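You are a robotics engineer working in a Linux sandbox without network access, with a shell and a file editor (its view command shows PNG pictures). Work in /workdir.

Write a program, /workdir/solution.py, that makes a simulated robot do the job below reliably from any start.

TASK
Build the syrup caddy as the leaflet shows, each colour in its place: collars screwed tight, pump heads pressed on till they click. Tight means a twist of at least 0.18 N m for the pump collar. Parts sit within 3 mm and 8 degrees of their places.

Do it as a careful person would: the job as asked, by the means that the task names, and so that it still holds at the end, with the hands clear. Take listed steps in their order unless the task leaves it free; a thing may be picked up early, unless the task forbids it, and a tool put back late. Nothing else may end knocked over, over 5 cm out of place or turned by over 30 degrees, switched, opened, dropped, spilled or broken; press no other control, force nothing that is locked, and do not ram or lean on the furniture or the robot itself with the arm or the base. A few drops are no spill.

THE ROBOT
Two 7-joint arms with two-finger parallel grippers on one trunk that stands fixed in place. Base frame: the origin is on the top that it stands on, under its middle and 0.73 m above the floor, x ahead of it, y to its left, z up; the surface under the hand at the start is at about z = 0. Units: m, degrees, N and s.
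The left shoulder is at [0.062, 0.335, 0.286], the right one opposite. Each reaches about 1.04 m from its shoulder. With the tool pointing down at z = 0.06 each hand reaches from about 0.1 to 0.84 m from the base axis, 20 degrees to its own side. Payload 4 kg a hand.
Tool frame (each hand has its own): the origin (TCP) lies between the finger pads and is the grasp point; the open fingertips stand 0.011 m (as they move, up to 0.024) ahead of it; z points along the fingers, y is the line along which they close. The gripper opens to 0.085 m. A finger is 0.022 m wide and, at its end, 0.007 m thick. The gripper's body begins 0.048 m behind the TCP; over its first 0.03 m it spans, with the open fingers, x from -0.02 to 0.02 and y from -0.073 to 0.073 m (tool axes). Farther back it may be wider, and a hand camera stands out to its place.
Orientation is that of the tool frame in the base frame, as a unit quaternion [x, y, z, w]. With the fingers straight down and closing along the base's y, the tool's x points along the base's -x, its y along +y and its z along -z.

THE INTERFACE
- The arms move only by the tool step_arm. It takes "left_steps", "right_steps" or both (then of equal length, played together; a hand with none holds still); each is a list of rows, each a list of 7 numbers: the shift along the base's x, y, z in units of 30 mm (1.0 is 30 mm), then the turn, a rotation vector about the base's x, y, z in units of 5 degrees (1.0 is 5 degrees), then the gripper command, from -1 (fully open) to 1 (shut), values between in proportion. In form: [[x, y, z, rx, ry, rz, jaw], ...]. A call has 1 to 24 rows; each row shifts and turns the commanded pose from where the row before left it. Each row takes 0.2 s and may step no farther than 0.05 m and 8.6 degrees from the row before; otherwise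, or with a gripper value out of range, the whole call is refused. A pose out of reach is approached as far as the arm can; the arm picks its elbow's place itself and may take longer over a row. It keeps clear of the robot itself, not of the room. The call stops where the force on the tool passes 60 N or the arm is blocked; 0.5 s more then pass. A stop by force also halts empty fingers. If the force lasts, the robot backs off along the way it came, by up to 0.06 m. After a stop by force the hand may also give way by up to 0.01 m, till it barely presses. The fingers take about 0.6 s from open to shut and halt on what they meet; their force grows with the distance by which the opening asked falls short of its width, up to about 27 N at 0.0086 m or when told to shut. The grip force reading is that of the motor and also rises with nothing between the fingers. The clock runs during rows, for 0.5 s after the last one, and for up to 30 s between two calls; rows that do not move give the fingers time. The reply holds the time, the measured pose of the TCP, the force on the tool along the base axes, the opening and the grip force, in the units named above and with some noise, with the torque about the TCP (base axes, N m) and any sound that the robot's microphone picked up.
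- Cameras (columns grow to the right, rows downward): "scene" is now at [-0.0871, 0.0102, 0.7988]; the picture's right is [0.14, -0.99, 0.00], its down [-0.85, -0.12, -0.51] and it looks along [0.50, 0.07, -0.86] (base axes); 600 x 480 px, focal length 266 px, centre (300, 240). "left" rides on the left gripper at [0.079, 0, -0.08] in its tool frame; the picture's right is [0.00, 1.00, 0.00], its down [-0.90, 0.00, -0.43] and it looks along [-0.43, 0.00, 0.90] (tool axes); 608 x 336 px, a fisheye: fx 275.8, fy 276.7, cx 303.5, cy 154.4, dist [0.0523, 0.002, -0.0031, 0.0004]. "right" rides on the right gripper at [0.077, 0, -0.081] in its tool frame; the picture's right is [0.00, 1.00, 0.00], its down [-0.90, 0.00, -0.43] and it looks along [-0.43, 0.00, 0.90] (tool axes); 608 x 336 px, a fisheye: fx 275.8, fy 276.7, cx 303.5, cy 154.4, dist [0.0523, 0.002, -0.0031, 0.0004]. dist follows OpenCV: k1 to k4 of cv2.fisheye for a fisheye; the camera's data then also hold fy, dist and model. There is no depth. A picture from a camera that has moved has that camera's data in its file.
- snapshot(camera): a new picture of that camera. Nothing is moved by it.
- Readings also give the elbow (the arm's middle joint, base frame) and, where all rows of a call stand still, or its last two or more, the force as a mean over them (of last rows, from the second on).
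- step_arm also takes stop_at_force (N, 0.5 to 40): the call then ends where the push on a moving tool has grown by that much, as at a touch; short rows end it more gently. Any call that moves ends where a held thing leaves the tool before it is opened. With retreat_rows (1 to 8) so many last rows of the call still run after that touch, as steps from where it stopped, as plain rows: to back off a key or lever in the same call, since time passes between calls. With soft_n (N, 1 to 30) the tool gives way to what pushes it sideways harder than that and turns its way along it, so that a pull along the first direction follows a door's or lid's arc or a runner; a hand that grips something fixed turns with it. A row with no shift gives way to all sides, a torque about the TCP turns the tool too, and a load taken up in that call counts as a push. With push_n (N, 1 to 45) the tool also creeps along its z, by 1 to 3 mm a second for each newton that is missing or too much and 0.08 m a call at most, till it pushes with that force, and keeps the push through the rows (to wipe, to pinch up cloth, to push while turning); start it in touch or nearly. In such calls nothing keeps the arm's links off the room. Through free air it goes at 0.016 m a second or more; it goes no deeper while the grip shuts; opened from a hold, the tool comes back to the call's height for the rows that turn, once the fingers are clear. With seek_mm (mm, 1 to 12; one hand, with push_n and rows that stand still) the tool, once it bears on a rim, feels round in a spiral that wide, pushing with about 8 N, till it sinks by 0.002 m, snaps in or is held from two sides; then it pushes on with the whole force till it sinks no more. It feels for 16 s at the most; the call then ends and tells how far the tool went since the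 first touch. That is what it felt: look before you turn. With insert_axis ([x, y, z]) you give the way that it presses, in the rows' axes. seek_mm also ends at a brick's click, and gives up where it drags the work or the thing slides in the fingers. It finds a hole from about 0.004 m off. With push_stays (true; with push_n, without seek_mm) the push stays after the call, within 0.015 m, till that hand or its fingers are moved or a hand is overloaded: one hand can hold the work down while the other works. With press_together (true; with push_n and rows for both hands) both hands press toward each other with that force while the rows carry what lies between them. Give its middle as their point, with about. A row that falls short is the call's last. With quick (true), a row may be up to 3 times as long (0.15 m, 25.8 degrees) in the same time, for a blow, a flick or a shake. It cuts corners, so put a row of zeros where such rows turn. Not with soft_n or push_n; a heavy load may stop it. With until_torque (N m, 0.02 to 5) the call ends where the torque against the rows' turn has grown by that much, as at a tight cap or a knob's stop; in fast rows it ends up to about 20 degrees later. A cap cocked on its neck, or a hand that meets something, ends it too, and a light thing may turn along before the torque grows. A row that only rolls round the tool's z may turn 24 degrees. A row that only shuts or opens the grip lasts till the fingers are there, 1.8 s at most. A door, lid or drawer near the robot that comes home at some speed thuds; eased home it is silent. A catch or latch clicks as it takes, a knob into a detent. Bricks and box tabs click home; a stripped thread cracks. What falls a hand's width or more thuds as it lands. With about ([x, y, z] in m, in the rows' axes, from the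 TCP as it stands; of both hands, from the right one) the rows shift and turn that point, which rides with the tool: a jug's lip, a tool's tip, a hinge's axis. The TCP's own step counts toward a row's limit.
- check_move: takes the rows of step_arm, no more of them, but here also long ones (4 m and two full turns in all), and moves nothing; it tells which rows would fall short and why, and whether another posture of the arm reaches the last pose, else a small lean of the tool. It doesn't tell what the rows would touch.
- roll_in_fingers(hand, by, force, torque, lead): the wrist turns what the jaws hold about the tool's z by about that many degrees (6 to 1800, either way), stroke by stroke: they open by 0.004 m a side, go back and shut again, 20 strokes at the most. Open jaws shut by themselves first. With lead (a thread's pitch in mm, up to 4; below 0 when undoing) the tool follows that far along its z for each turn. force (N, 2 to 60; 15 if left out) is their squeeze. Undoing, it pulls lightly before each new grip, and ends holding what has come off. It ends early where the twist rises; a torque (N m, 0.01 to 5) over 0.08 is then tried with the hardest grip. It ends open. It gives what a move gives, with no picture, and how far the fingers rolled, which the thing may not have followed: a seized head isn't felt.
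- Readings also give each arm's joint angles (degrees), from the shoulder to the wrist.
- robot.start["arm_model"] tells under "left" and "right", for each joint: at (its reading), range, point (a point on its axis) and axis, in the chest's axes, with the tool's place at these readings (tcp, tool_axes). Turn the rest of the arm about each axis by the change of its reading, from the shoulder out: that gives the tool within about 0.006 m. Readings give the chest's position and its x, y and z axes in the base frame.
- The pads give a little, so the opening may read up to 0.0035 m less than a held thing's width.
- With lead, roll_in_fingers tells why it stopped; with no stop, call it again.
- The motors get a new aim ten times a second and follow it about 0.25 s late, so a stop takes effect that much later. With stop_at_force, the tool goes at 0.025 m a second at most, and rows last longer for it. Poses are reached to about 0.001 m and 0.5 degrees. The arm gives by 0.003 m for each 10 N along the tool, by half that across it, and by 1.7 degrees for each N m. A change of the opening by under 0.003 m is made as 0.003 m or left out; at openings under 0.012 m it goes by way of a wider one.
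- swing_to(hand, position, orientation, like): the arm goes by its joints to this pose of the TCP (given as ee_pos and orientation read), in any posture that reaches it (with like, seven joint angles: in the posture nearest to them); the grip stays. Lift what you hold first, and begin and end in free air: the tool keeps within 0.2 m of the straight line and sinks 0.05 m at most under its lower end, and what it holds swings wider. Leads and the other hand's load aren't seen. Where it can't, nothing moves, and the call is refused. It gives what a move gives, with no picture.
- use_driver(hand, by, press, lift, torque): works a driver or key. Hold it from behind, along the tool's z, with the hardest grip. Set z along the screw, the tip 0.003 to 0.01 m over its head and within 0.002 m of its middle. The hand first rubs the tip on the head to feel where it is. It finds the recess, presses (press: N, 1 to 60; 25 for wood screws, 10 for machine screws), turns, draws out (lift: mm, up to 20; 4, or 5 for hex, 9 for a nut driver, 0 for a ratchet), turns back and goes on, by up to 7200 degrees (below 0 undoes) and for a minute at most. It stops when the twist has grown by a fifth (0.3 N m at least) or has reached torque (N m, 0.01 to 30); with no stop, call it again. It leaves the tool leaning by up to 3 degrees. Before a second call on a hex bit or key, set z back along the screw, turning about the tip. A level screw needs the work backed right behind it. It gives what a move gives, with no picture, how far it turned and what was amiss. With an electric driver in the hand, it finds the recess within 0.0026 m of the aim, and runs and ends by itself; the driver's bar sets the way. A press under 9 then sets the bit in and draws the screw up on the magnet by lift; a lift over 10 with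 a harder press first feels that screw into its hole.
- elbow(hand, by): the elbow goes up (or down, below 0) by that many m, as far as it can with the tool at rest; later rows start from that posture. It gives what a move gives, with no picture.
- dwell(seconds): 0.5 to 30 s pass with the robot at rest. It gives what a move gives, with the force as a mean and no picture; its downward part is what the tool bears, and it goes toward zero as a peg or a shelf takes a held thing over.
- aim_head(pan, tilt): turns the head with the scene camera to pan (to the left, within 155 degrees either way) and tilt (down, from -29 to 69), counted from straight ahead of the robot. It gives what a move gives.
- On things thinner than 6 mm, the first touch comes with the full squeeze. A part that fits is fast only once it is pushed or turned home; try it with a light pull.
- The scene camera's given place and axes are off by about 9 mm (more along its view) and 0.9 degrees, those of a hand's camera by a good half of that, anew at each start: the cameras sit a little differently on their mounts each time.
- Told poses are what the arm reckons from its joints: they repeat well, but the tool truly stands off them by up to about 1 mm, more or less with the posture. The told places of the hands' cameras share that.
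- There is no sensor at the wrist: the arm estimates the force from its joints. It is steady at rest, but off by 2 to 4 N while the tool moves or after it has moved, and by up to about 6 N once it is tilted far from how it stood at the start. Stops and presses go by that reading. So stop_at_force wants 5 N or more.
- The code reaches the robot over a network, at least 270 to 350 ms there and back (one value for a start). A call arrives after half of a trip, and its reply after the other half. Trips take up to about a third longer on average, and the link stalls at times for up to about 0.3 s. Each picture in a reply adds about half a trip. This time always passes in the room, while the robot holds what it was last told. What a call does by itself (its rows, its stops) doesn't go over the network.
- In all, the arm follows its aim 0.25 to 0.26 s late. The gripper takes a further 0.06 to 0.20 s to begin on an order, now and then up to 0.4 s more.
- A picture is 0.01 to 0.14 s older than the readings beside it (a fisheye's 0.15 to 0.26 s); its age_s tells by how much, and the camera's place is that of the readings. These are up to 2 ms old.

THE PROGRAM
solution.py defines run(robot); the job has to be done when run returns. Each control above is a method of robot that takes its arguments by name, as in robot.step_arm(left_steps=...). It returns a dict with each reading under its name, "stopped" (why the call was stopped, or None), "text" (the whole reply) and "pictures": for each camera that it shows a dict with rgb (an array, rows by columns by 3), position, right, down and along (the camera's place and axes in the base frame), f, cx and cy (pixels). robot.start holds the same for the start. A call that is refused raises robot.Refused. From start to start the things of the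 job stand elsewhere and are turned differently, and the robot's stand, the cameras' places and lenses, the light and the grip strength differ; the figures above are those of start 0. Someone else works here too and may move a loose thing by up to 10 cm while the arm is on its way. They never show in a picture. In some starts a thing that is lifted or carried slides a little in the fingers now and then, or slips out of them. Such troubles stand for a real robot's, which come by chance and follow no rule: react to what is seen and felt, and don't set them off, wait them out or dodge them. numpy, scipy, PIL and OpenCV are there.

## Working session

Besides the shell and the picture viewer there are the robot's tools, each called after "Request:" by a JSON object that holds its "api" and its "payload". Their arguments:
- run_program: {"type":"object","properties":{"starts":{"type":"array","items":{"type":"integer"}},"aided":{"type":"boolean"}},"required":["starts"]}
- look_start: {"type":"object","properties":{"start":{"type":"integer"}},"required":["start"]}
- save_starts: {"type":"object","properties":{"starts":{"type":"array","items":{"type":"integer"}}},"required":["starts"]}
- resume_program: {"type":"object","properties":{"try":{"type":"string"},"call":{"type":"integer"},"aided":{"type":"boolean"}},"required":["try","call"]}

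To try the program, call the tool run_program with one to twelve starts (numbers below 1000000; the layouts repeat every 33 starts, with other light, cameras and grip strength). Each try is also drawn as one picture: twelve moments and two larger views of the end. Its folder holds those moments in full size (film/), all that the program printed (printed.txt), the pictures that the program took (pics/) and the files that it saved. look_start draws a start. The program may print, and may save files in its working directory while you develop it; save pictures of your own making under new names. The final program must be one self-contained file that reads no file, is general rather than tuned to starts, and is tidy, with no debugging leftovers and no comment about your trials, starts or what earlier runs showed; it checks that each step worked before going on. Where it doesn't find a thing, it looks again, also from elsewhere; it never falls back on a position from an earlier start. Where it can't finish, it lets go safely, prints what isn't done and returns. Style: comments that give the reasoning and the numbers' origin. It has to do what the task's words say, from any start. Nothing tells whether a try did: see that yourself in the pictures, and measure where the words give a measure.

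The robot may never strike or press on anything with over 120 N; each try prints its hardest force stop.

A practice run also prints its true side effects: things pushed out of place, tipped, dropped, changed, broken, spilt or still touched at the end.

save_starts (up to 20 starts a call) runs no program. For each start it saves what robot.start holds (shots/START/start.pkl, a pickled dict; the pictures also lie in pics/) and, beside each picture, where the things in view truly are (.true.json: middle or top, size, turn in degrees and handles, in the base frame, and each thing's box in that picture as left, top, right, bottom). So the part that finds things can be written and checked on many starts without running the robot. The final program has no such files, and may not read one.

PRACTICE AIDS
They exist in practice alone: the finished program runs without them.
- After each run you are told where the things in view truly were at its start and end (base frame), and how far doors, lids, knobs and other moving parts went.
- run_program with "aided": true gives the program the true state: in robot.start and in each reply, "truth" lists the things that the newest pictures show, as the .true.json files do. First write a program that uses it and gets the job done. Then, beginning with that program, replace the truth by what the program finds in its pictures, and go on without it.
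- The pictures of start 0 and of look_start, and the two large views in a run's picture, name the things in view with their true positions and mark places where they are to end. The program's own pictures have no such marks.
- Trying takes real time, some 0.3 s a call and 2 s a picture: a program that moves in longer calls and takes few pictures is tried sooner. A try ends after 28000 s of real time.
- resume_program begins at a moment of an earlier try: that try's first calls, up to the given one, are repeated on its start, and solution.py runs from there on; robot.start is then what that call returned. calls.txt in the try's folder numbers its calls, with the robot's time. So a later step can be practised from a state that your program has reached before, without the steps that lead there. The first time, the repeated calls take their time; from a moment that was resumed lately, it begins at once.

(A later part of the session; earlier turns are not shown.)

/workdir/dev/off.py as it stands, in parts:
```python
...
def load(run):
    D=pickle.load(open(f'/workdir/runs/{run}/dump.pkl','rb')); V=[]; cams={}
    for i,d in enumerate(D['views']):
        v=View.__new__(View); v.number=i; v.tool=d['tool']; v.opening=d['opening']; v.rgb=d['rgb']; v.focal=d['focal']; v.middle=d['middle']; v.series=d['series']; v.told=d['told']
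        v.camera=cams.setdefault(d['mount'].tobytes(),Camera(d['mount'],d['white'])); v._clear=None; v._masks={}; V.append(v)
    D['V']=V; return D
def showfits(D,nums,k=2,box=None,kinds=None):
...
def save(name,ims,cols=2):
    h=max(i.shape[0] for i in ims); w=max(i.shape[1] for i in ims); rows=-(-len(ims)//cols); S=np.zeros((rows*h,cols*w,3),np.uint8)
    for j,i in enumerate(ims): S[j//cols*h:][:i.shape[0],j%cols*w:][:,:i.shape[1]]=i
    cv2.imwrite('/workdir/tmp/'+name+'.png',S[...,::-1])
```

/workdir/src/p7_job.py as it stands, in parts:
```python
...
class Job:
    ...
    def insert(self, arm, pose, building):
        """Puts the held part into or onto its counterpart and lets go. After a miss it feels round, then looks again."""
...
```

```bash
cd /workdir && W=190 sh dev/L 018_start80 305 356 'ZZZ' | head -60
```

```text
306 105 st l {1, sf: 9} [160.2 350.0 62.3|t140.4 y15.2] F [-1.8, 1.6, 0.5] w 0.068 
307 106 st l {1, sf: 9} [160.1 350.0 62.0|t140.3 y14.5] F [-2.5, 1.8, 0.6] w 0.068 
309 107 st l {1} [160.2 349.8 61.7|t140.3 y14.5] F [-2.5, 1.7, 0.8] w 0.0504 
311 108 st l {9} [160.0 350.8 235.4|t140.3 y14.5] F [-1.7, -0.1, -1.3] w 0.0504 
311 fit mango bottle v38 [156.2 349.5 174.9|t0.5 y14.8] -> [156.0 349.1 175.3|t0.6 y14.8] share 0.25
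311 search mango bottle v38 [156.2 349.5 174.9|t0.5 y14.8] -> [156.6 349.3 176.7|t4.8 y15.3] share 0.67
311 = measure_held (left) -> v38 [156.6 349.3 176.7|t4.8 y15.3] ERR[-4.7 -1.7  1.5] true t2 y-75.0 inhand [34.7 0.3 47.5|t135.5 y-0.8]
311 = to_go_on (left) -> (stage [230.0 80.0 0.0|t0.0 y30.0]) 
311 > set_down (left [230.0 80.0 0.0|t0.0 y30.0])
323 110 sw l [237.2 84.1 232.4|t135.5 y29.5] F [-1.8, 0.8, -0.7] w 0.0499 
329 111 st l {24, sf: 12} [237.6 84.5 93.4|t135.6 y29.2] F [-1.7, -0.3, 0.7] w 0.0499 
330 112 st l {1, sf: 12} [236.6 84.8 87.5|t135.4 y29.1] F [-0.7, -0.9, 0.5] w 0.0499 
330 fit mango bottle v39 [229.4 80.0 29.3|t0.2 y30.0] -> [229.9 80.0 29.2|t0.7 y29.5] share 0.68
330 search mango bottle v39 [229.4 80.0 29.3|t0.2 y30.0] -> [229.9 80.2 29.0|t1.1 y29.0] share 0.69
330 = measure_held (left) -> v39 [229.9 80.0 29.2|t0.7 y29.5] ERR[-3.7 -2.9  1.2] true t2 y-60.0 inhand [35.0 0.6 47.3|t135.0 y-0.1]
333 114 st l {4, sf: 12} [238.5 84.6 73.2|t134.9 y29.7] F [-1.4, 1.3, 1.9] w 0.0499 stopped in row 4 (left hand): the force on the tool changed by as much as was asked; the commanded pose no
333 ! lower (left [230.0 80.0 0.0|t0.0 y30.0] 0.004 6) the left hand was stopped: stopped in row 4 (left hand): the force on the tool changed by as much as was asked; the commanded pose now 
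333 ! set_down (left [230.0 80.0 0.0|t0.0 y30.0]) the left hand was stopped: stopped in row 4 (left hand): the force on the tool changed by as much as was asked; the commanded pose now lies 
333 ! build_in (mango bottle) the left hand was stopped: stopped in row 4 (left hand): the force on the tool changed by as much as was asked; the commanded pose now lies on the row's line, a
333 PRINT Trying again: the left hand was stopped: stopped in row 4 (left hand): the force on the tool changed by as much as was asked; the commanded pose now lies on the row's line, as far 
333 > build_in (mango bottle)
333 = to_go_on (left) -> (stage [230.0 80.0 0.0|t0.0 y30.0]) 
333 > set_down (left [230.0 80.0 0.0|t0.0 y30.0])
343 115 st l {3, sf: 12} [237.1 84.6 88.3|t135.3 y30.3] F [-2.5, -0.3, -0.8] w 0.0499 
343 fit mango bottle v40 [230.0 80.3 30.1|t0.4 y30.0] -> [229.0 81.9 30.4|t1.7 y31.4] share 0.07
343 search mango bottle v40 [230.0 80.3 30.1|t0.4 y30.0] -> [224.0 76.2 40.3|t5.0 y33.9] share 0.33
343 = measure_held (left) -> v40 [224.0 76.2 40.3|t5.0 y33.9] ERR[20.9 12.9 22.1] true t31 y-60.0 inhand [22.7 1.0 45.0|t139.9 y-5.1]
348 117 st l {2, sf: 12} [239.7 84.0 78.9|t139.7 y27.9] F [-2.2, -0.8, 0.8] w 0.0499 
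348 fit mango bottle v41 [228.8 79.6 29.8|t0.2 y30.0] -> [228.6 79.3 29.9|t0.4 y29.6] share 0.30
348 search mango bottle v41 [228.8 79.6 29.8|t0.2 y30.0] -> [226.2 78.0 28.3|t0.8 y29.3] share 0.34
348 = measure_held (left) -> v41 [228.6 79.3 29.9|t0.4 y29.6] ERR[19.8  9.6 22.9] true t35 y-64.0 inhand [22.5 1.2 45.2|t140.1 y-4.6]
352 119 st l {4, sf: 12} [240.7 84.9 75.9|t139.6 y27.9] F [-1.4, -0.6, 3.2] w 0.0499 stopped in row 3 (left hand): the force on the tool changed by as much as was asked; the commanded pose n
352 ! lower (left [230.0 80.0 0.0|t0.0 y30.0] 0.004 6) the left hand was stopped: stopped in row 3 (left hand): the force on the tool changed by as much as was asked; the commanded pose now 
352 ! set_down (left [230.0 80.0 0.0|t0.0 y30.0]) the left hand was stopped: stopped in row 3 (left hand): the force on the tool changed by as much as was asked; the commanded pose now lies 
352 ! build_in (mango bottle) the left hand was stopped: stopped in row 3 (left hand): the force on the tool changed by as much as was asked; the commanded pose now lies on the row's line, a
352 PRINT Trying again: the left hand was stopped: stopped in row 3 (left hand): the force on the tool changed by as much as was asked; the commanded pose now lies on the row's line, as far 
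352 > get_rid (left)
354 120 st l {4} [240.7 84.8 223.0|t140.1 y28.1] F [-1.5, 0.5, -0.7] w 0.0499 
354 fit mango bottle v42 [229.8 80.5 173.9|t0.1 y29.6] -> [229.3 80.5 174.0|t0.3 y29.6] share 0.31
354 search mango bottle v42 [229.8 80.5 173.9|t0.1 y29.6] -> [226.4 78.9 172.6|t1.9 y29.4] share 0.34
354 = measure_held (left) -> v42 [229.3 80.5 174.0|t0.3 y29.6] ERR[20.6 10.4 23. ] true t36 y-64.0 inhand [22.0 1.0 45.4|t140.4 y-4.6]
354 = to_go_on (left) -> (stage [230.0 0.0 0.0|t0.0 y-120.0]) 
354 > set_down (left [230.0 0.0 0.0|t0.0 y-120.0])
```

```bash
cd /workdir && W=190 sh dev/L 018_start80 545 1130 ' sw | st ' | head -90
```

```text
545 180 st r {18, sf: 8} [386.4 -100.0 151.7|t179.1 y-46.9] F [-0.9, -0.8, 0.6] w 0.0121 stopped in row 18 (right hand): the force on the tool changed by as much as was asked; the commanded 
545 = lower (right [386.9 -99.9 22.7|t0.2 y-17.1] 0.096 8) -> None high 0.2
546 181 st r {1} [386.4 -100.0 151.6|t179.0 y-46.9] F [-0.8, -0.5, -0.1] w 0.0264 
548 182 st r {4} [385.3 -100.6 202.0|t179.0 y-46.9] F [-0.8, -1.4, -3.1] w 0.0264 
548 fit metal caddy v56 [374.0 -11.2 -0.4|t0.2 y-92.0] -> [374.0 -11.7 -0.4|t0.2 y-92.1] share 0.67
548 fit ginger bottle v56 [386.8 -100.2 12.7|t0.2 y-92.1] -> [387.1 -100.0 12.7|t0.2 y-92.2] share 0.45
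548 = measure_seat (white pump v56) -> [386.7 -99.8 22.7|t0.2 y-92.1] caddy [374.0 -11.7 -0.4|t0.2 y-92.1] ERR[-0.1  0.3 -0.9] true t0 y-92.0
548 fit white pump v56 [386.9 -100.4 22.7|t0.2 y-17.2] -> [386.7 -99.9 22.8|t0.2 y-16.9] share 0.67
548 = check (white pump v56) -> None [386.7 -99.9 22.8|t0.2 y-16.9] ERR[-0.1  0.1 -0.2] true t0 y-106.0
548 CK 5 call 183
548 > build_in (white pump)
548 = to_pick (white pump) -> (right G(0, 0, 0)) 
551 184 st r {1} [385.3 -100.6 201.5|t179.0 y-46.9] F [-0.5, -1.4, -2.9] w 0.0264 
553 185 sw r [476.8 -214.2 210.8|t179.6 y-60.0] F [-1.0, -1.5, 1.2] w 0.0264 
556 187 st r {4, sf: 12} [475.8 -213.5 187.7|t179.9 y-60.5] F [-1.7, -1.5, -1.4] w 0.0264 
556 fit white pump v58 [476.1 -214.5 9.3|t0.1 y-0.3] -> [475.8 -214.4 9.3|t0.1 y-0.4] share 0.77
556 = confirm (white pump v58) -> True [475.8 -214.4 9.3|t0.1 y-0.1] ERR[-0.2  0.5  0.3] true t0 y-90.0
560 189 st r {13, sf: 9} [475.7 -214.4 138.4|t180.0 y-60.0] F [-1.7, -0.2, -1.5] w 0.0264 
562 190 st r {1} [475.8 -214.4 138.8|t179.9 y-60.0] F [-1.6, -0.4, -1.5] w 0.0121 
564 191 st r {9} [475.2 -215.1 316.9|t179.9 y-59.8] F [0.4, -0.5, -0.5] w 0.0121 
564 fit white pump v59 [475.4 -215.0 187.4|t0.1 y0.2] -> [475.2 -214.7 187.4|t0.4 y0.2] share 0.62
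564 search white pump v59 [475.4 -215.0 187.4|t0.1 y0.2] -> [474.9 -214.9 186.0|t0.5 y0.4] share 0.63
564 = measure_held (right) -> v59 [475.2 -214.7 187.4|t0.4 y0.2] ERR[0.6 1.1 0.4] true t0 y-90.0 inhand [-0.3 0.0 129.5|t179.6 y-60.1]
564 = to_go_on (right) -> (build [393.1 75.7 22.6|t0.2 y57.9]) 
564 > insert (right [393.1 75.7 22.6|t0.2 y57.9] True)
568 193 sw r [448.4 -29.2 318.8|t179.4 y-23.2] F [-0.1, -1.3, -2.1] w 0.0 stopped (right hand): the held thing left the tool; the commanded pose is now the measured one ('heard', 'thud, thud
568 ! insert (right [393.1 75.7 22.6|t0.2 y57.9] True) the white pump slipped out of the fingers
568 ! build_in (white pump) the white pump slipped out of the fingers
568 PRINT Trying again: the white pump slipped out of the fingers.
568 CK 6 call 193
568 > build_in (white pump)
568 > find (white pump)
568 > look_at ([ 0.449  -0.0294  0.04  ])
574 194 sw r [433.0 59.1 212.3|t149.8 y100.1] F [-2.1, -1.7, -0.4] w 0.0 
578 196 sw r [442.7 89.2 268.8|t150.7 y148.4] F [-0.2, -0.8, -0.9] w 0.0 
581 197 sw r [364.6 -60.5 212.5|t150.0 y-159.9] F [0.5, -1.0, -2.1] w 0.0 
587 199 sw r [480.4 -194.8 225.9|t170.2 y65.3] F [-0.6, -0.7, -0.7] w 0.0 
593 200 sw r [517.9 -87.2 212.2|t150.0 y-40.1] F [-3.2, -0.6, -3.8] w 0.0 
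593 = recognise (white pump True [ 0.449  -0.0294  0.2583]) -> 0.266 [96.4 -287.5 -0.0|t0.1 y0.4] ERR[-293.6  -72.5   -9. ] true t0 y-90.0
593 > look_at ([ 0.0964 -0.2875  0.04  ])
600 202 sw r [180.2 -318.4 212.5|t150.1 y-20.2] F [-1.3, -0.3, -0.1] w 0.0 
607 204 sw r [115.9 -200.0 201.9|t175.8 y60.0] F [0.3, -2.4, -2.5] w 0.0 
610 205 sw r [27.5 -230.1 212.4|t150.0 y139.8] F [-0.1, -0.9, -1.1] w 0.0 
614 207 sw r [119.3 -176.8 313.5|t164.9 y129.3] F [-1.7, -0.8, -2.2] w 0.0 
617 208 sw r [112.0 -199.9 211.7|t150.0 y79.8] F [0.9, -1.9, 0.5] w 0.0 
617 = recognise (white pump True [ 0.449  -0.0294  0.2583]) -> 0.2713 [331.8 -135.0 0.0|t0.2 y-0.6] ERR[-55.1 -35.2 -23. ] true t0 y-106.0
617 > survey (right)
631 210 sw r [419.8 -60.2 240.0|t158.0 y-170.3] F [-2.3, -2.2, -2.7] w 0.0 
634 212 sw r [400.0 -99.9 269.9|t179.7 y179.9] F [0.3, -1.8, -1.8] w 0.0 
636 214 sw r [329.4 -29.1 229.5|t168.0 y-165.1] F [-1.1, 0.0, 0.6] w 0.0 
639 216 sw r [419.9 -290.4 300.5|t179.7 y169.9] F [-0.6, -1.5, -2.0] w 0.0 
646 218 sw r [450.0 0.6 259.7|t170.1 y125.1] F [-0.9, -0.2, -0.6] w 0.0 
649 220 sw r [329.8 -220.4 290.4|t179.7 y85.1] F [-0.8, -1.3, -1.5] w 0.0 
654 222 sw r [360.2 -300.2 290.1|t179.8 y9.8] F [0.0, -0.1, -2.5] w 0.0 
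658 224 sw r [300.2 -79.7 270.1|t179.9 y-10.1] F [0.4, -0.9, -2.8] w 0.0 
663 226 sw r [420.2 -200.3 269.6|t175.1 y-115.1] F [-0.5, 0.1, -1.7] w 0.0 
663 = recognise (white pump) -> 0.2305 [105.5 299.3 -0.0|t0.0 y0.3] ERR[-281.5  399.3  -23. ] true t0 y-106.0
663 > look_at ([0.1055 0.2993 0.04  ])
677 228 sw r [349.7 -309.8 659.4|t145.0 y-0.1] F [-1.0, -0.9, -1.1] w 0.0 
681 229 sw l [169.1 245.5 205.4|t149.9 y-40.1] F [-1.3, 0.2, -0.4] w 0.068 
685 231 sw l [184.5 327.7 205.8|t149.8 y19.8] F [-1.1, -0.9, 0.7] w 0.068 
690 233 sw l [119.8 216.9 206.4|t150.2 y-79.9] F [1.0, 1.7, -1.7] w 0.068 
690 = recognise (white pump True None) -> 0.2066 [344.0 -120.7 -0.0|t0.1 y-0.4] ERR[-43.  -20.8 -23. ] true t0 y-106.0
690 > survey (left)
708 235 sw l [419.8 60.4 239.7|t158.4 y170.5] F [-1.2, -0.4, -0.9] w 0.068 
711 237 sw l [399.9 100.1 269.7|t179.8 y179.8] F [1.0, 0.9, -1.2] w 0.068 
714 239 sw l [330.3 29.9 230.0|t168.0 y164.9] F [-0.2, 2.7, 1.2] w 0.068 
717 241 sw l [419.9 290.6 300.3|t179.9 y-169.9] F [-0.5, 0.0, -0.5] w 0.068 
723 243 sw l [450.1 -0.2 259.9|t170.3 y-125.2] F [0.7, 1.6, -0.8] w 0.068 
727 245 sw l [329.7 220.6 290.3|t179.7 y-85.1] F [0.9, 0.4, -1.1] w 0.068 
731 247 sw l [360.3 300.4 289.7|t179.8 y-9.9] F [-1.9, -2.6, -0.3] w 0.068 
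736 249 sw l [299.9 79.7 270.2|t179.7 y10.1] F [0.3, 1.5, 0.1] w 0.068 
741 251 sw l [420.1 200.0 269.4|t175.1 y114.9] F [-1.8, -0.2, 0.2] w 0.068 
741 = recognise (white pump) -> 0.2381 [600.7 18.5 3.3|t83.8 y39.1] ERR[39.4 40.3 -0.2] true t83 y133.0
741 > look_at ([ 0.5474 -0.0247  0.0108])
759 253 sw l [350.0 309.9 660.3|t145.1 y0.1] F [0.3, -0.7, -1.8] w 0.068 
763 254 sw r [567.8 -141.4 211.6|t149.8 y-79.9] F [-1.1, -1.0, -1.6] w 0.0 
769 256 sw r [456.7 -100.4 211.7|t149.8 y-139.9] F [0.0, -1.2, -1.5] w 0.0 
781 258 sw r [488.8 77.9 212.1|t150.3 y120.0] F [-0.3, -1.4, -1.2] w 0.0 
781 = recognise (white pump True None) -> 0.2131 [599.2 20.7 3.3|t83.8 y40.5] ERR[39.  41.1 -0.3] true t83 y133.0
781 > look_at ([ 0.547  -0.0239  0.0107])
803 260 sw r [540.6 -26.2 210.8|t180.0 y20.0] F [-0.5, -1.3, -2.4] w 0.0 
807 262 sw r [555.3 24.4 212.0|t164.8 y80.0] F [-0.8, -1.3, 0.3] w 0.0 
812 264 sw r [501.4 -7.4 212.1|t165.0 y159.9] F [-1.2, 0.1, -2.1] w 0.0 
812 = recognise (white pump True None) -> 0.2223 [597.3 26.4 17.8|t92.3 y-102.0] ERR[39.5 43.8  4.1] true t83 y133.0
812 ! find (white pump) the white pump can't be found
812 ! build_in (white pump) the white pump can't be found
812 PRINT Trying again: the white pump can't be found.
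812 CK 7 call 265
812 > build_in (white pump)
```

```bash
cd /workdir && cat dev/off.py | head -80; cat dev/lost.py; cat dev/world.py
```

```text
"""offline harness"""
import sys,glob,pickle,time,os
src=''.join(open(f).read() for f in sorted(glob.glob('/workdir/src/p*.py')))
open('/workdir/tmp/all%d.tmp'%os.getpid(),'w').write(src); os.replace('/workdir/tmp/all%d.tmp'%os.getpid(),'/workdir/tmp/all.py')
sys.path.insert(0,'/workdir/tmp'); sys.path.insert(0,'/workdir/dev')
sys.dont_write_bytecode=True
from all import *
import all as M
from viz import sheet
ALLT=pickle.load(open('/workdir/tmp/allt.pkl','rb'))
RUNS={int(d.split('start')[1]):d for d in sorted(glob.glob('/workdir/runs/00[89]_start*')+glob.glob('/workdir/runs/01[01]_start*')) if os.path.exists(d+'/shots.pkl')}
def qpose(p,q):
    T=shift(*p); T[:3,:3]=Rotation.from_quat(q).as_matrix(); return T
def views_of(n,cache=True):
    S=pickle.load(open(RUNS[n]+'/shots.pkl','rb')); cams={h:Camera() for h in('left','right')}
    V=[View(i,s,cams[s['cam']],qpose(s['read'][s['cam']+'_ee_pos'],s['read'][s['cam']+'_orientation']),s['read'][s['cam']+'_grip_width']) for i,s in enumerate(S)]
    f=f'/workdir/tmp/c{n}.pkl'
    if cache and os.path.exists(f): C=pickle.load(open(f,'rb'))
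    else:
        C={}
        for h in cams: sp=calibrate([v for v in V if v.camera is cams[h]]); C[h]=(cams[h].mount,sp)
        pickle.dump(C,open(f,'wb'))
    for h in cams: cams[h].mount=C[h][0]
    return V,np.concatenate([C[h][1] for h in cams])
def bright(im,g=.7): return (255*(im/255.)**g).astype(np.uint8)
def draw(v,things,im=None,k=1,W=None,col=(0,255,255)):
    if im is None: im=cv2.resize(bright(v.rgb),None,fx=k,fy=k,interpolation=cv2.INTER_CUBIC)
    for t in things:
        if (t.centre-v.eye)@v.pose[:3,2]<0.03: continue
        p,_,_=outline(t,t.pose,v.eye,0.008)
        if W is not None: p=p[~W.screens(t).hide(p,v.eye)]
        for x,y in (v.project(p)+.5)*k-.5: cv2.circle(im,(int(round(x)),int(round(y))),0,col,-1)
    return im
def crop(v,t,W=None,k=3,r=45,things=None):
    im=draw(v,things or [t],k=k,W=W); x,y=np.rint(v.project(t.centre)*k).astype(int); R=r*k
    im=cv2.copyMakeBorder(im,R,R,R,R,0); x=np.clip(x,0,608*k); y=np.clip(y,0,336*k); return np.ascontiguousarray(im[y:y+2*R,x:x+2*R])
NAMES={'bottle':'bottle','pump':'syrup pump','collar':'collar','head':'pump head','plate':'name plate','caddy':'caddy'}
def tcentre(t): return carry(t.pose,np.array([.013,0,.0115])) if t.kind=='head' else t.centre
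def err(t,L):
    c=[x for x in L if NAMES[t.kind] in x['name'] and (t.kind not in('bottle','plate') or t.colour in x['name'])]
    x=min(c,key=lambda x:norm(tcentre(t)-x['centre'])); e=(tcentre(t)-x['centre'])*1000
    dy=0
    if x['tilt']<3 and t.kind in('bottle','head','plate','caddy'):
        per={'bottle':90,'plate':180}.get(t.kind,360); dy=(yaw_of(t.pose)-x['yaw']+(90 if t.kind=='head' else 0)+per/2)%per-per/2
    return e,dy,tilt_of(t.pose),x['tilt']
def load(run):
    D=pickle.load(open(f'/workdir/runs/{run}/dump.pkl','rb')); V=[]; cams={}
    for i,d in enumerate(D['views']):
        v=View.__new__(View); v.number=i; v.tool=d['tool']; v.opening=d['opening']; v.rgb=d['rgb']; v.focal=d['focal']; v.middle=d['middle']; v.series=d['series']; v.told=d['told']
        v.camera=cams.setdefault(d['mount'].tobytes(),Camera(d['mount'],d['white'])); v._clear=None; v._masks={}; V.append(v)
    D['V']=V; return D
def showfits(D,nums,k=2,box=None,kinds=None):
    ims=[]
    for n in nums:
        v=D['V'][n]; im=cv2.resize(bright(v.rgb),None,fx=k,fy=k,interpolation=cv2.INTER_CUBIC); best={}
        for f in D['fits']:
            if f[0]==n and (kinds is None or f[1] in kinds) and f[5]>=best.get(f[1:3],(0,)*6)[5]: best[f[1:3]]=f
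        for f in best.values(): draw(v,[Thing(f[1],f[2],f[4])],im,k,col=(255,0,255) if f[1]=='caddy' else (0,255,255))
        if box: im=im[box[1]*k:box[3]*k,box[0]*k:box[2]*k]
        im=np.ascontiguousarray(im); cv2.putText(im,str(n),(4,16),0,.6,(255,255,0),2); ims.append(im)
    return ims
def save(name,ims,cols=2):
    h=max(i.shape[0] for i in ims); w=max(i.shape[1] for i in ims); rows=-(-len(ims)//cols); S=np.zeros((rows*h,cols*w,3),np.uint8)
    for j,i in enumerate(ims): S[j//cols*h:][:i.shape[0],j%cols*w:][:,:i.shape[1]]=i
    cv2.imwrite('/workdir/tmp/'+name+'.png',S[...,::-1])
"""lost.py RUN t : crops of the last recognise results after time t"""
from world import *
def show(run,k,kind,colour,n=3,K=2,r=75):
    j,D=job_at(run,k); W=j.world; p=part(j,kind,colour); print(run,p,P(p.pose),p.since,len(W.views))
    return [crop(v,p,W,k=K,r=r) for v in W.best_views(p,p.centre,W.views[p.since:] or W.views[-3:],n)]
"""rebuild the world of a run's survey offline"""
from off import *
import contextlib
class _R:
    class Refused(Exception): pass
def job_of(run,learn=True):
    D=load(run); n=int(run.split('start')[1]); r=_R(); r.start=pickle.load(open('/workdir/shots/%d/start.pkl'%(n%33),'rb'))
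    j=Job(r); w=j.world; w.views=D['V'][:18]; D['T']={x['name']+str(i):x for i,x in enumerate(ALLT[n%33])} if n%33 in ALLT else None
    if learn:
        f=f'/workdir/tmp/sp_{run}.pkl'
        if os.path.exists(f): sp=pickle.load(open(f,'rb'))
        else:
            sp=[]
            for vs in (w.views[:9],w.views[9:18]):
                keep=vs[0].camera.mount; vs[0].camera.mount=Camera().mount; sp.append(calibrate(vs))
            sp=(np.concatenate(sp),[w.views[0].camera.mount,w.views[9].camera.mount]); pickle.dump(sp,open(f,'wb'))
        w.views[0].camera.mount,w.views[9].camera.mount=sp[1]
        j.survey=lambda arm:arm.name; j.find_missing=lambda:None
        old=M.calibrate; M.calibrate=lambda name:sp[0] if name=='left' else np.zeros((0,3))
        try: j.learn_room()
        finally: M.calibrate=old
    return j,D
def job_at(run,k,upto=None):
    """the job as it stood at checkpoint k, with the views up to `upto`"""
    D=load(run); n=int(run.split('start')[1]); r=_R(); r.start=pickle.load(open('/workdir/shots/%d/start.pkl'%(n%33),'rb'))
    j=Job(r); c=D['cks'][k]; w=j.world; w.things[:]=[]; parts={}
    for kind,colour,pose,shape,seat,built,fast,sure,since,i in c['things']:
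        if shape:
            prisms=[Prism.__new__(Prism) for _ in shape]
            for p,d in zip(prisms,shape): p.__dict__=d
        t=Thing(kind,colour,pose,prisms if shape else None,seat,built,fast,sure,since); w.things.append(t)
        if i>=0: parts[i]=t
        if kind in('caddy','leaflet'): setattr(w,kind,t)
    j.parts=[parts[i] for i in sorted(parts)]; w.walls,w.order,w.floor,w.bumps=c['walls'],c['order'],D['floor'],D['bumps']
    j.arms[0].readings.update(c['readings']); w.views=D['V'][:upto or c['n']]
    return j,D
def part(j,kind,colour=None): return next(p for p in j.parts if p.kind==kind and not p.built and colour in(None,p.colour))
def P(T): return '[%.1f %.1f %.1f|t%.1f y%.1f]'%(*(T[:3,3]*1000),tilt_of(T),yaw_of(T))
```

```bash
cd /workdir && grep -n "recognise" runs/018_start80/log.txt | head -18 | cut -c1-190; W=200 sh dev/L 018_start80 356 420 ' sw |ZZZ' | grep -v "fit \|search " | head -40
```

```text
23:  96.2    16 = recognise (metal caddy) -> 0.5939 [374.2 -11.8 -0.4|t0.2 y-92.1] ERR[ 0.2  0.2 -0.9] true t0 y-92.0
24:  96.2    18 = recognise (lime bottle) -> 0.6952 [257.2 440.7 1.3|t0.2 y58.9] ERR[-1.7  0.5  1.3] true t0 y149.0
25:  96.2    19 = recognise (mango bottle) -> 0.6833 [157.4 350.4 1.1|t0.1 y15.8] ERR[-1.6  0.5  1.1] true t0 y-75.0
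26:  96.2    21 = recognise (ginger bottle) -> 0.6945 [440.6 354.3 10.3|t0.4 y3.7] ERR[-0.6 -0.   1.3] true t0 y94.0
27:  96.2    22 = recognise (white pump) -> 0.8 [475.9 -214.5 9.3|t0.2 y-0.1] ERR[0.  0.7 0.3] true t0 y-90.0
28:  96.2    23 = recognise (white pump) -> 0.794 [390.2 -214.5 9.3|t0.2 y-1.4] ERR[0.3 0.7 0.3] true t0 y-90.0
29:  96.2    24 = recognise (white pump) -> 0.7569 [304.0 -214.5 9.2|t0.1 y-1.4] ERR[0.1 0.5 0.2] true t0 y-90.0
30:  96.2    26 = recognise (lime head) -> 0.7346 [591.1 -260.2 0.6|t0.2 y55.9] ERR[0.4 0.6 0.1] true t0 y148.0
31:  96.2    28 = recognise (mango head) -> 0.7528 [471.3 -422.2 0.8|t0.1 y-179.4] ERR[0.3 0.7 0.3] true t0 y-91.0
32:  96.2    30 = recognise (ginger head) -> 0.7169 [402.3 -271.4 9.1|t0.0 y-178.9] ERR[ 0.3  0.4 -0.4] true t0 y-90.0
33:  96.2    32 = recognise (lime plate) -> 0.6589 [390.4 -333.0 8.9|t0.1 y90.8] ERR[ 0.4  1.  -0.1] true t0 y-90.0
34:  96.2    34 = recognise (mango plate) -> 0.4105 [480.6 -330.1 9.0|t0.0 y107.6] ERR[ 4.5  3.9 -0. ] true t0 y-90.0
35:  96.2    36 = recognise (ginger plate) -> 0.6443 [304.2 -333.7 8.9|t0.0 y89.3] ERR[ 0.2  0.3 -0.1] true t0 y-90.0
36:  96.2    37 = recognise (black collar) -> 0.6921 [300.2 348.2 8.0|t0.1 y1.7] ERR[-0.8 -0.8 -1.5] true t0 y116.0
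37:  96.2    39 = recognise (black collar) -> 0.5746 [385.4 170.8 0.9|t0.2 y0.7] ERR[-0.6 -1.3 -3.6] true t17 y-54.0
38:  96.2    41 = recognise (black collar) -> 0.5817 [255.9 -107.6 0.1|t0.2 y2.4] ERR[-0.1  0.4 -0.4] true t0 y23.0
44: 140.0    44 = recognise (mango plate True [ 0.4805 -0.3301  0.027 ]) -> 0.6077 [476.4 -333.5 9.2|t0.1 y90.8] ERR[0.4 0.5 0.2] true t0 y-90.0
60: 178.1    47 = recognise (ginger bottle True [0.4404 0.354  0.0633]) -> 0.5766 [398.3 304.0 9.4|t0.5 y90.2] ERR[-0.6 -0.5  0.4] true t0 y91.0
370 122 sw l [222.8 -9.4 223.3|t140.3 y-121.7] F [-1.7, 1.7, -2.3] w 0.0499 
377 123 st l {24, sf: 12} [222.5 -9.6 84.4|t140.3 y-121.9] F [-0.7, 0.0, -1.0] w 0.0499 
378 124 st l {1, sf: 12} [222.4 -9.7 77.8|t140.3 y-122.1] F [-1.1, -0.2, -1.0] w 0.0499 
378 = measure_held (left) -> v43 [229.7 -0.9 28.2|t0.2 y-120.0] ERR[-12.2 -19.   22.2] true t36 y146.0 inhand [22.9 0.7 45.4|t140.2 y-5.1]
382 126 st l {4, sf: 12} [222.6 -10.3 76.0|t140.0 y-122.4] F [-2.4, 0.4, 0.0] w 0.0499 stopped in row 3 (left hand): the force on the tool changed by as much as was asked; the commanded pose now lies 
382 ! lower (left [230.0 0.0 0.0|t0.0 y-120.0] 0.004 6) the left hand was stopped: stopped in row 3 (left hand): the force on the tool changed by as much as was asked; the commanded pose now lies on t
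382 ! set_down (left [230.0 0.0 0.0|t0.0 y-120.0]) the left hand was stopped: stopped in row 3 (left hand): the force on the tool changed by as much as was asked; the commanded pose now lies on the ro
384 127 st l {4} [222.8 -8.9 224.7|t140.2 y-121.8] F [0.1, 1.7, -2.7] w 0.0499 
393 128 sw l [169.7 -39.9 215.1|t135.0 y-179.8] F [-3.4, 1.8, -0.8] w 0.0499 
399 129 st l {22, sf: 12} [170.0 -39.5 88.1|t135.0 y179.9] F [-2.5, 0.2, 1.7] w 0.0499 
401 130 st l {21, sf: 7} [170.3 -39.6 75.1|t135.1 y179.8] F [-2.2, 0.5, 2.3] w 0.0499 stopped in row 8 (left hand): the force on the tool changed by as much as was asked; the commanded pose now lies o
403 131 st l {1} [170.1 -39.8 75.1|t135.1 y179.9] F [-2.6, 0.3, 1.2] w 0.0651 
404 132 st l {4} [205.3 -39.4 111.3|t135.2 y179.7] F [-3.2, 2.2, -1.8] w 0.0651 
404 CK 3 call 132
404 > build_in (mango bottle)
404 > find (mango bottle)
404 > look_at ([ 0.1747 -0.0411  0.04  ])
406 133 st l {3} [204.9 -40.0 192.7|t135.3 y179.9] F [-1.9, 0.7, -1.0] w 0.0651 
414 134 sw l [350.0 310.3 660.3|t145.2 y0.0] F [0.9, -0.9, -1.9] w 0.0651 
```

```bash
cd /workdir && cat > tmp/a.py <<'E'
import sys; sys.path.insert(0,'/workdir/dev')
from off import *
D=load('018_start80')
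save('a',showfits(D,[37,38,39,40,41,43],k=1),2)
E
OMP_NUM_THREADS=1 python3 tmp/a.py; W=200 sh dev/L 018_start80 285 306 'ZZZ'
```

```text
289 98 sw r [349.4 -310.4 660.2|t145.1 y0.0] F [-0.6, -0.6, -0.3] w 0.0675 
293 99 sw l [191.7 360.4 191.7|t139.8 y15.6] F [-1.2, 0.2, 0.3] w 0.068 
298 101 st l {16, sf: 12} [191.9 360.5 101.3|t140.1 y15.8] F [-1.9, -0.1, 1.4] w 0.068 
298 fit mango bottle v37 [157.4 350.4 1.1|t0.1 y15.8] -> [156.0 349.1 1.0|t0.4 y14.8] share 0.73
298 fit mango bottle v37 [157.5 349.6 1.2|t0.3 y15.1] -> [156.0 349.2 1.2|t0.3 y14.7] share 0.73
298 = confirm (mango bottle v37) -> True [156.0 349.2 1.2|t0.3 y14.7] ERR[-3.1 -1.1  1.2] true t0 y-75.0
301 103 st l {1} [191.2 358.4 100.5|t140.2 y14.6] F [-1.5, 1.5, 1.2] w 0.068 
304 104 st l {13, sf: 9} [159.6 349.6 61.2|t139.8 y15.1] F [-1.6, 1.9, 1.9] w 0.068 
306 105 st l {1, sf: 9} [160.2 350.0 62.3|t140.4 y15.2] F [-1.8, 1.6, 0.5] w 0.068 
```

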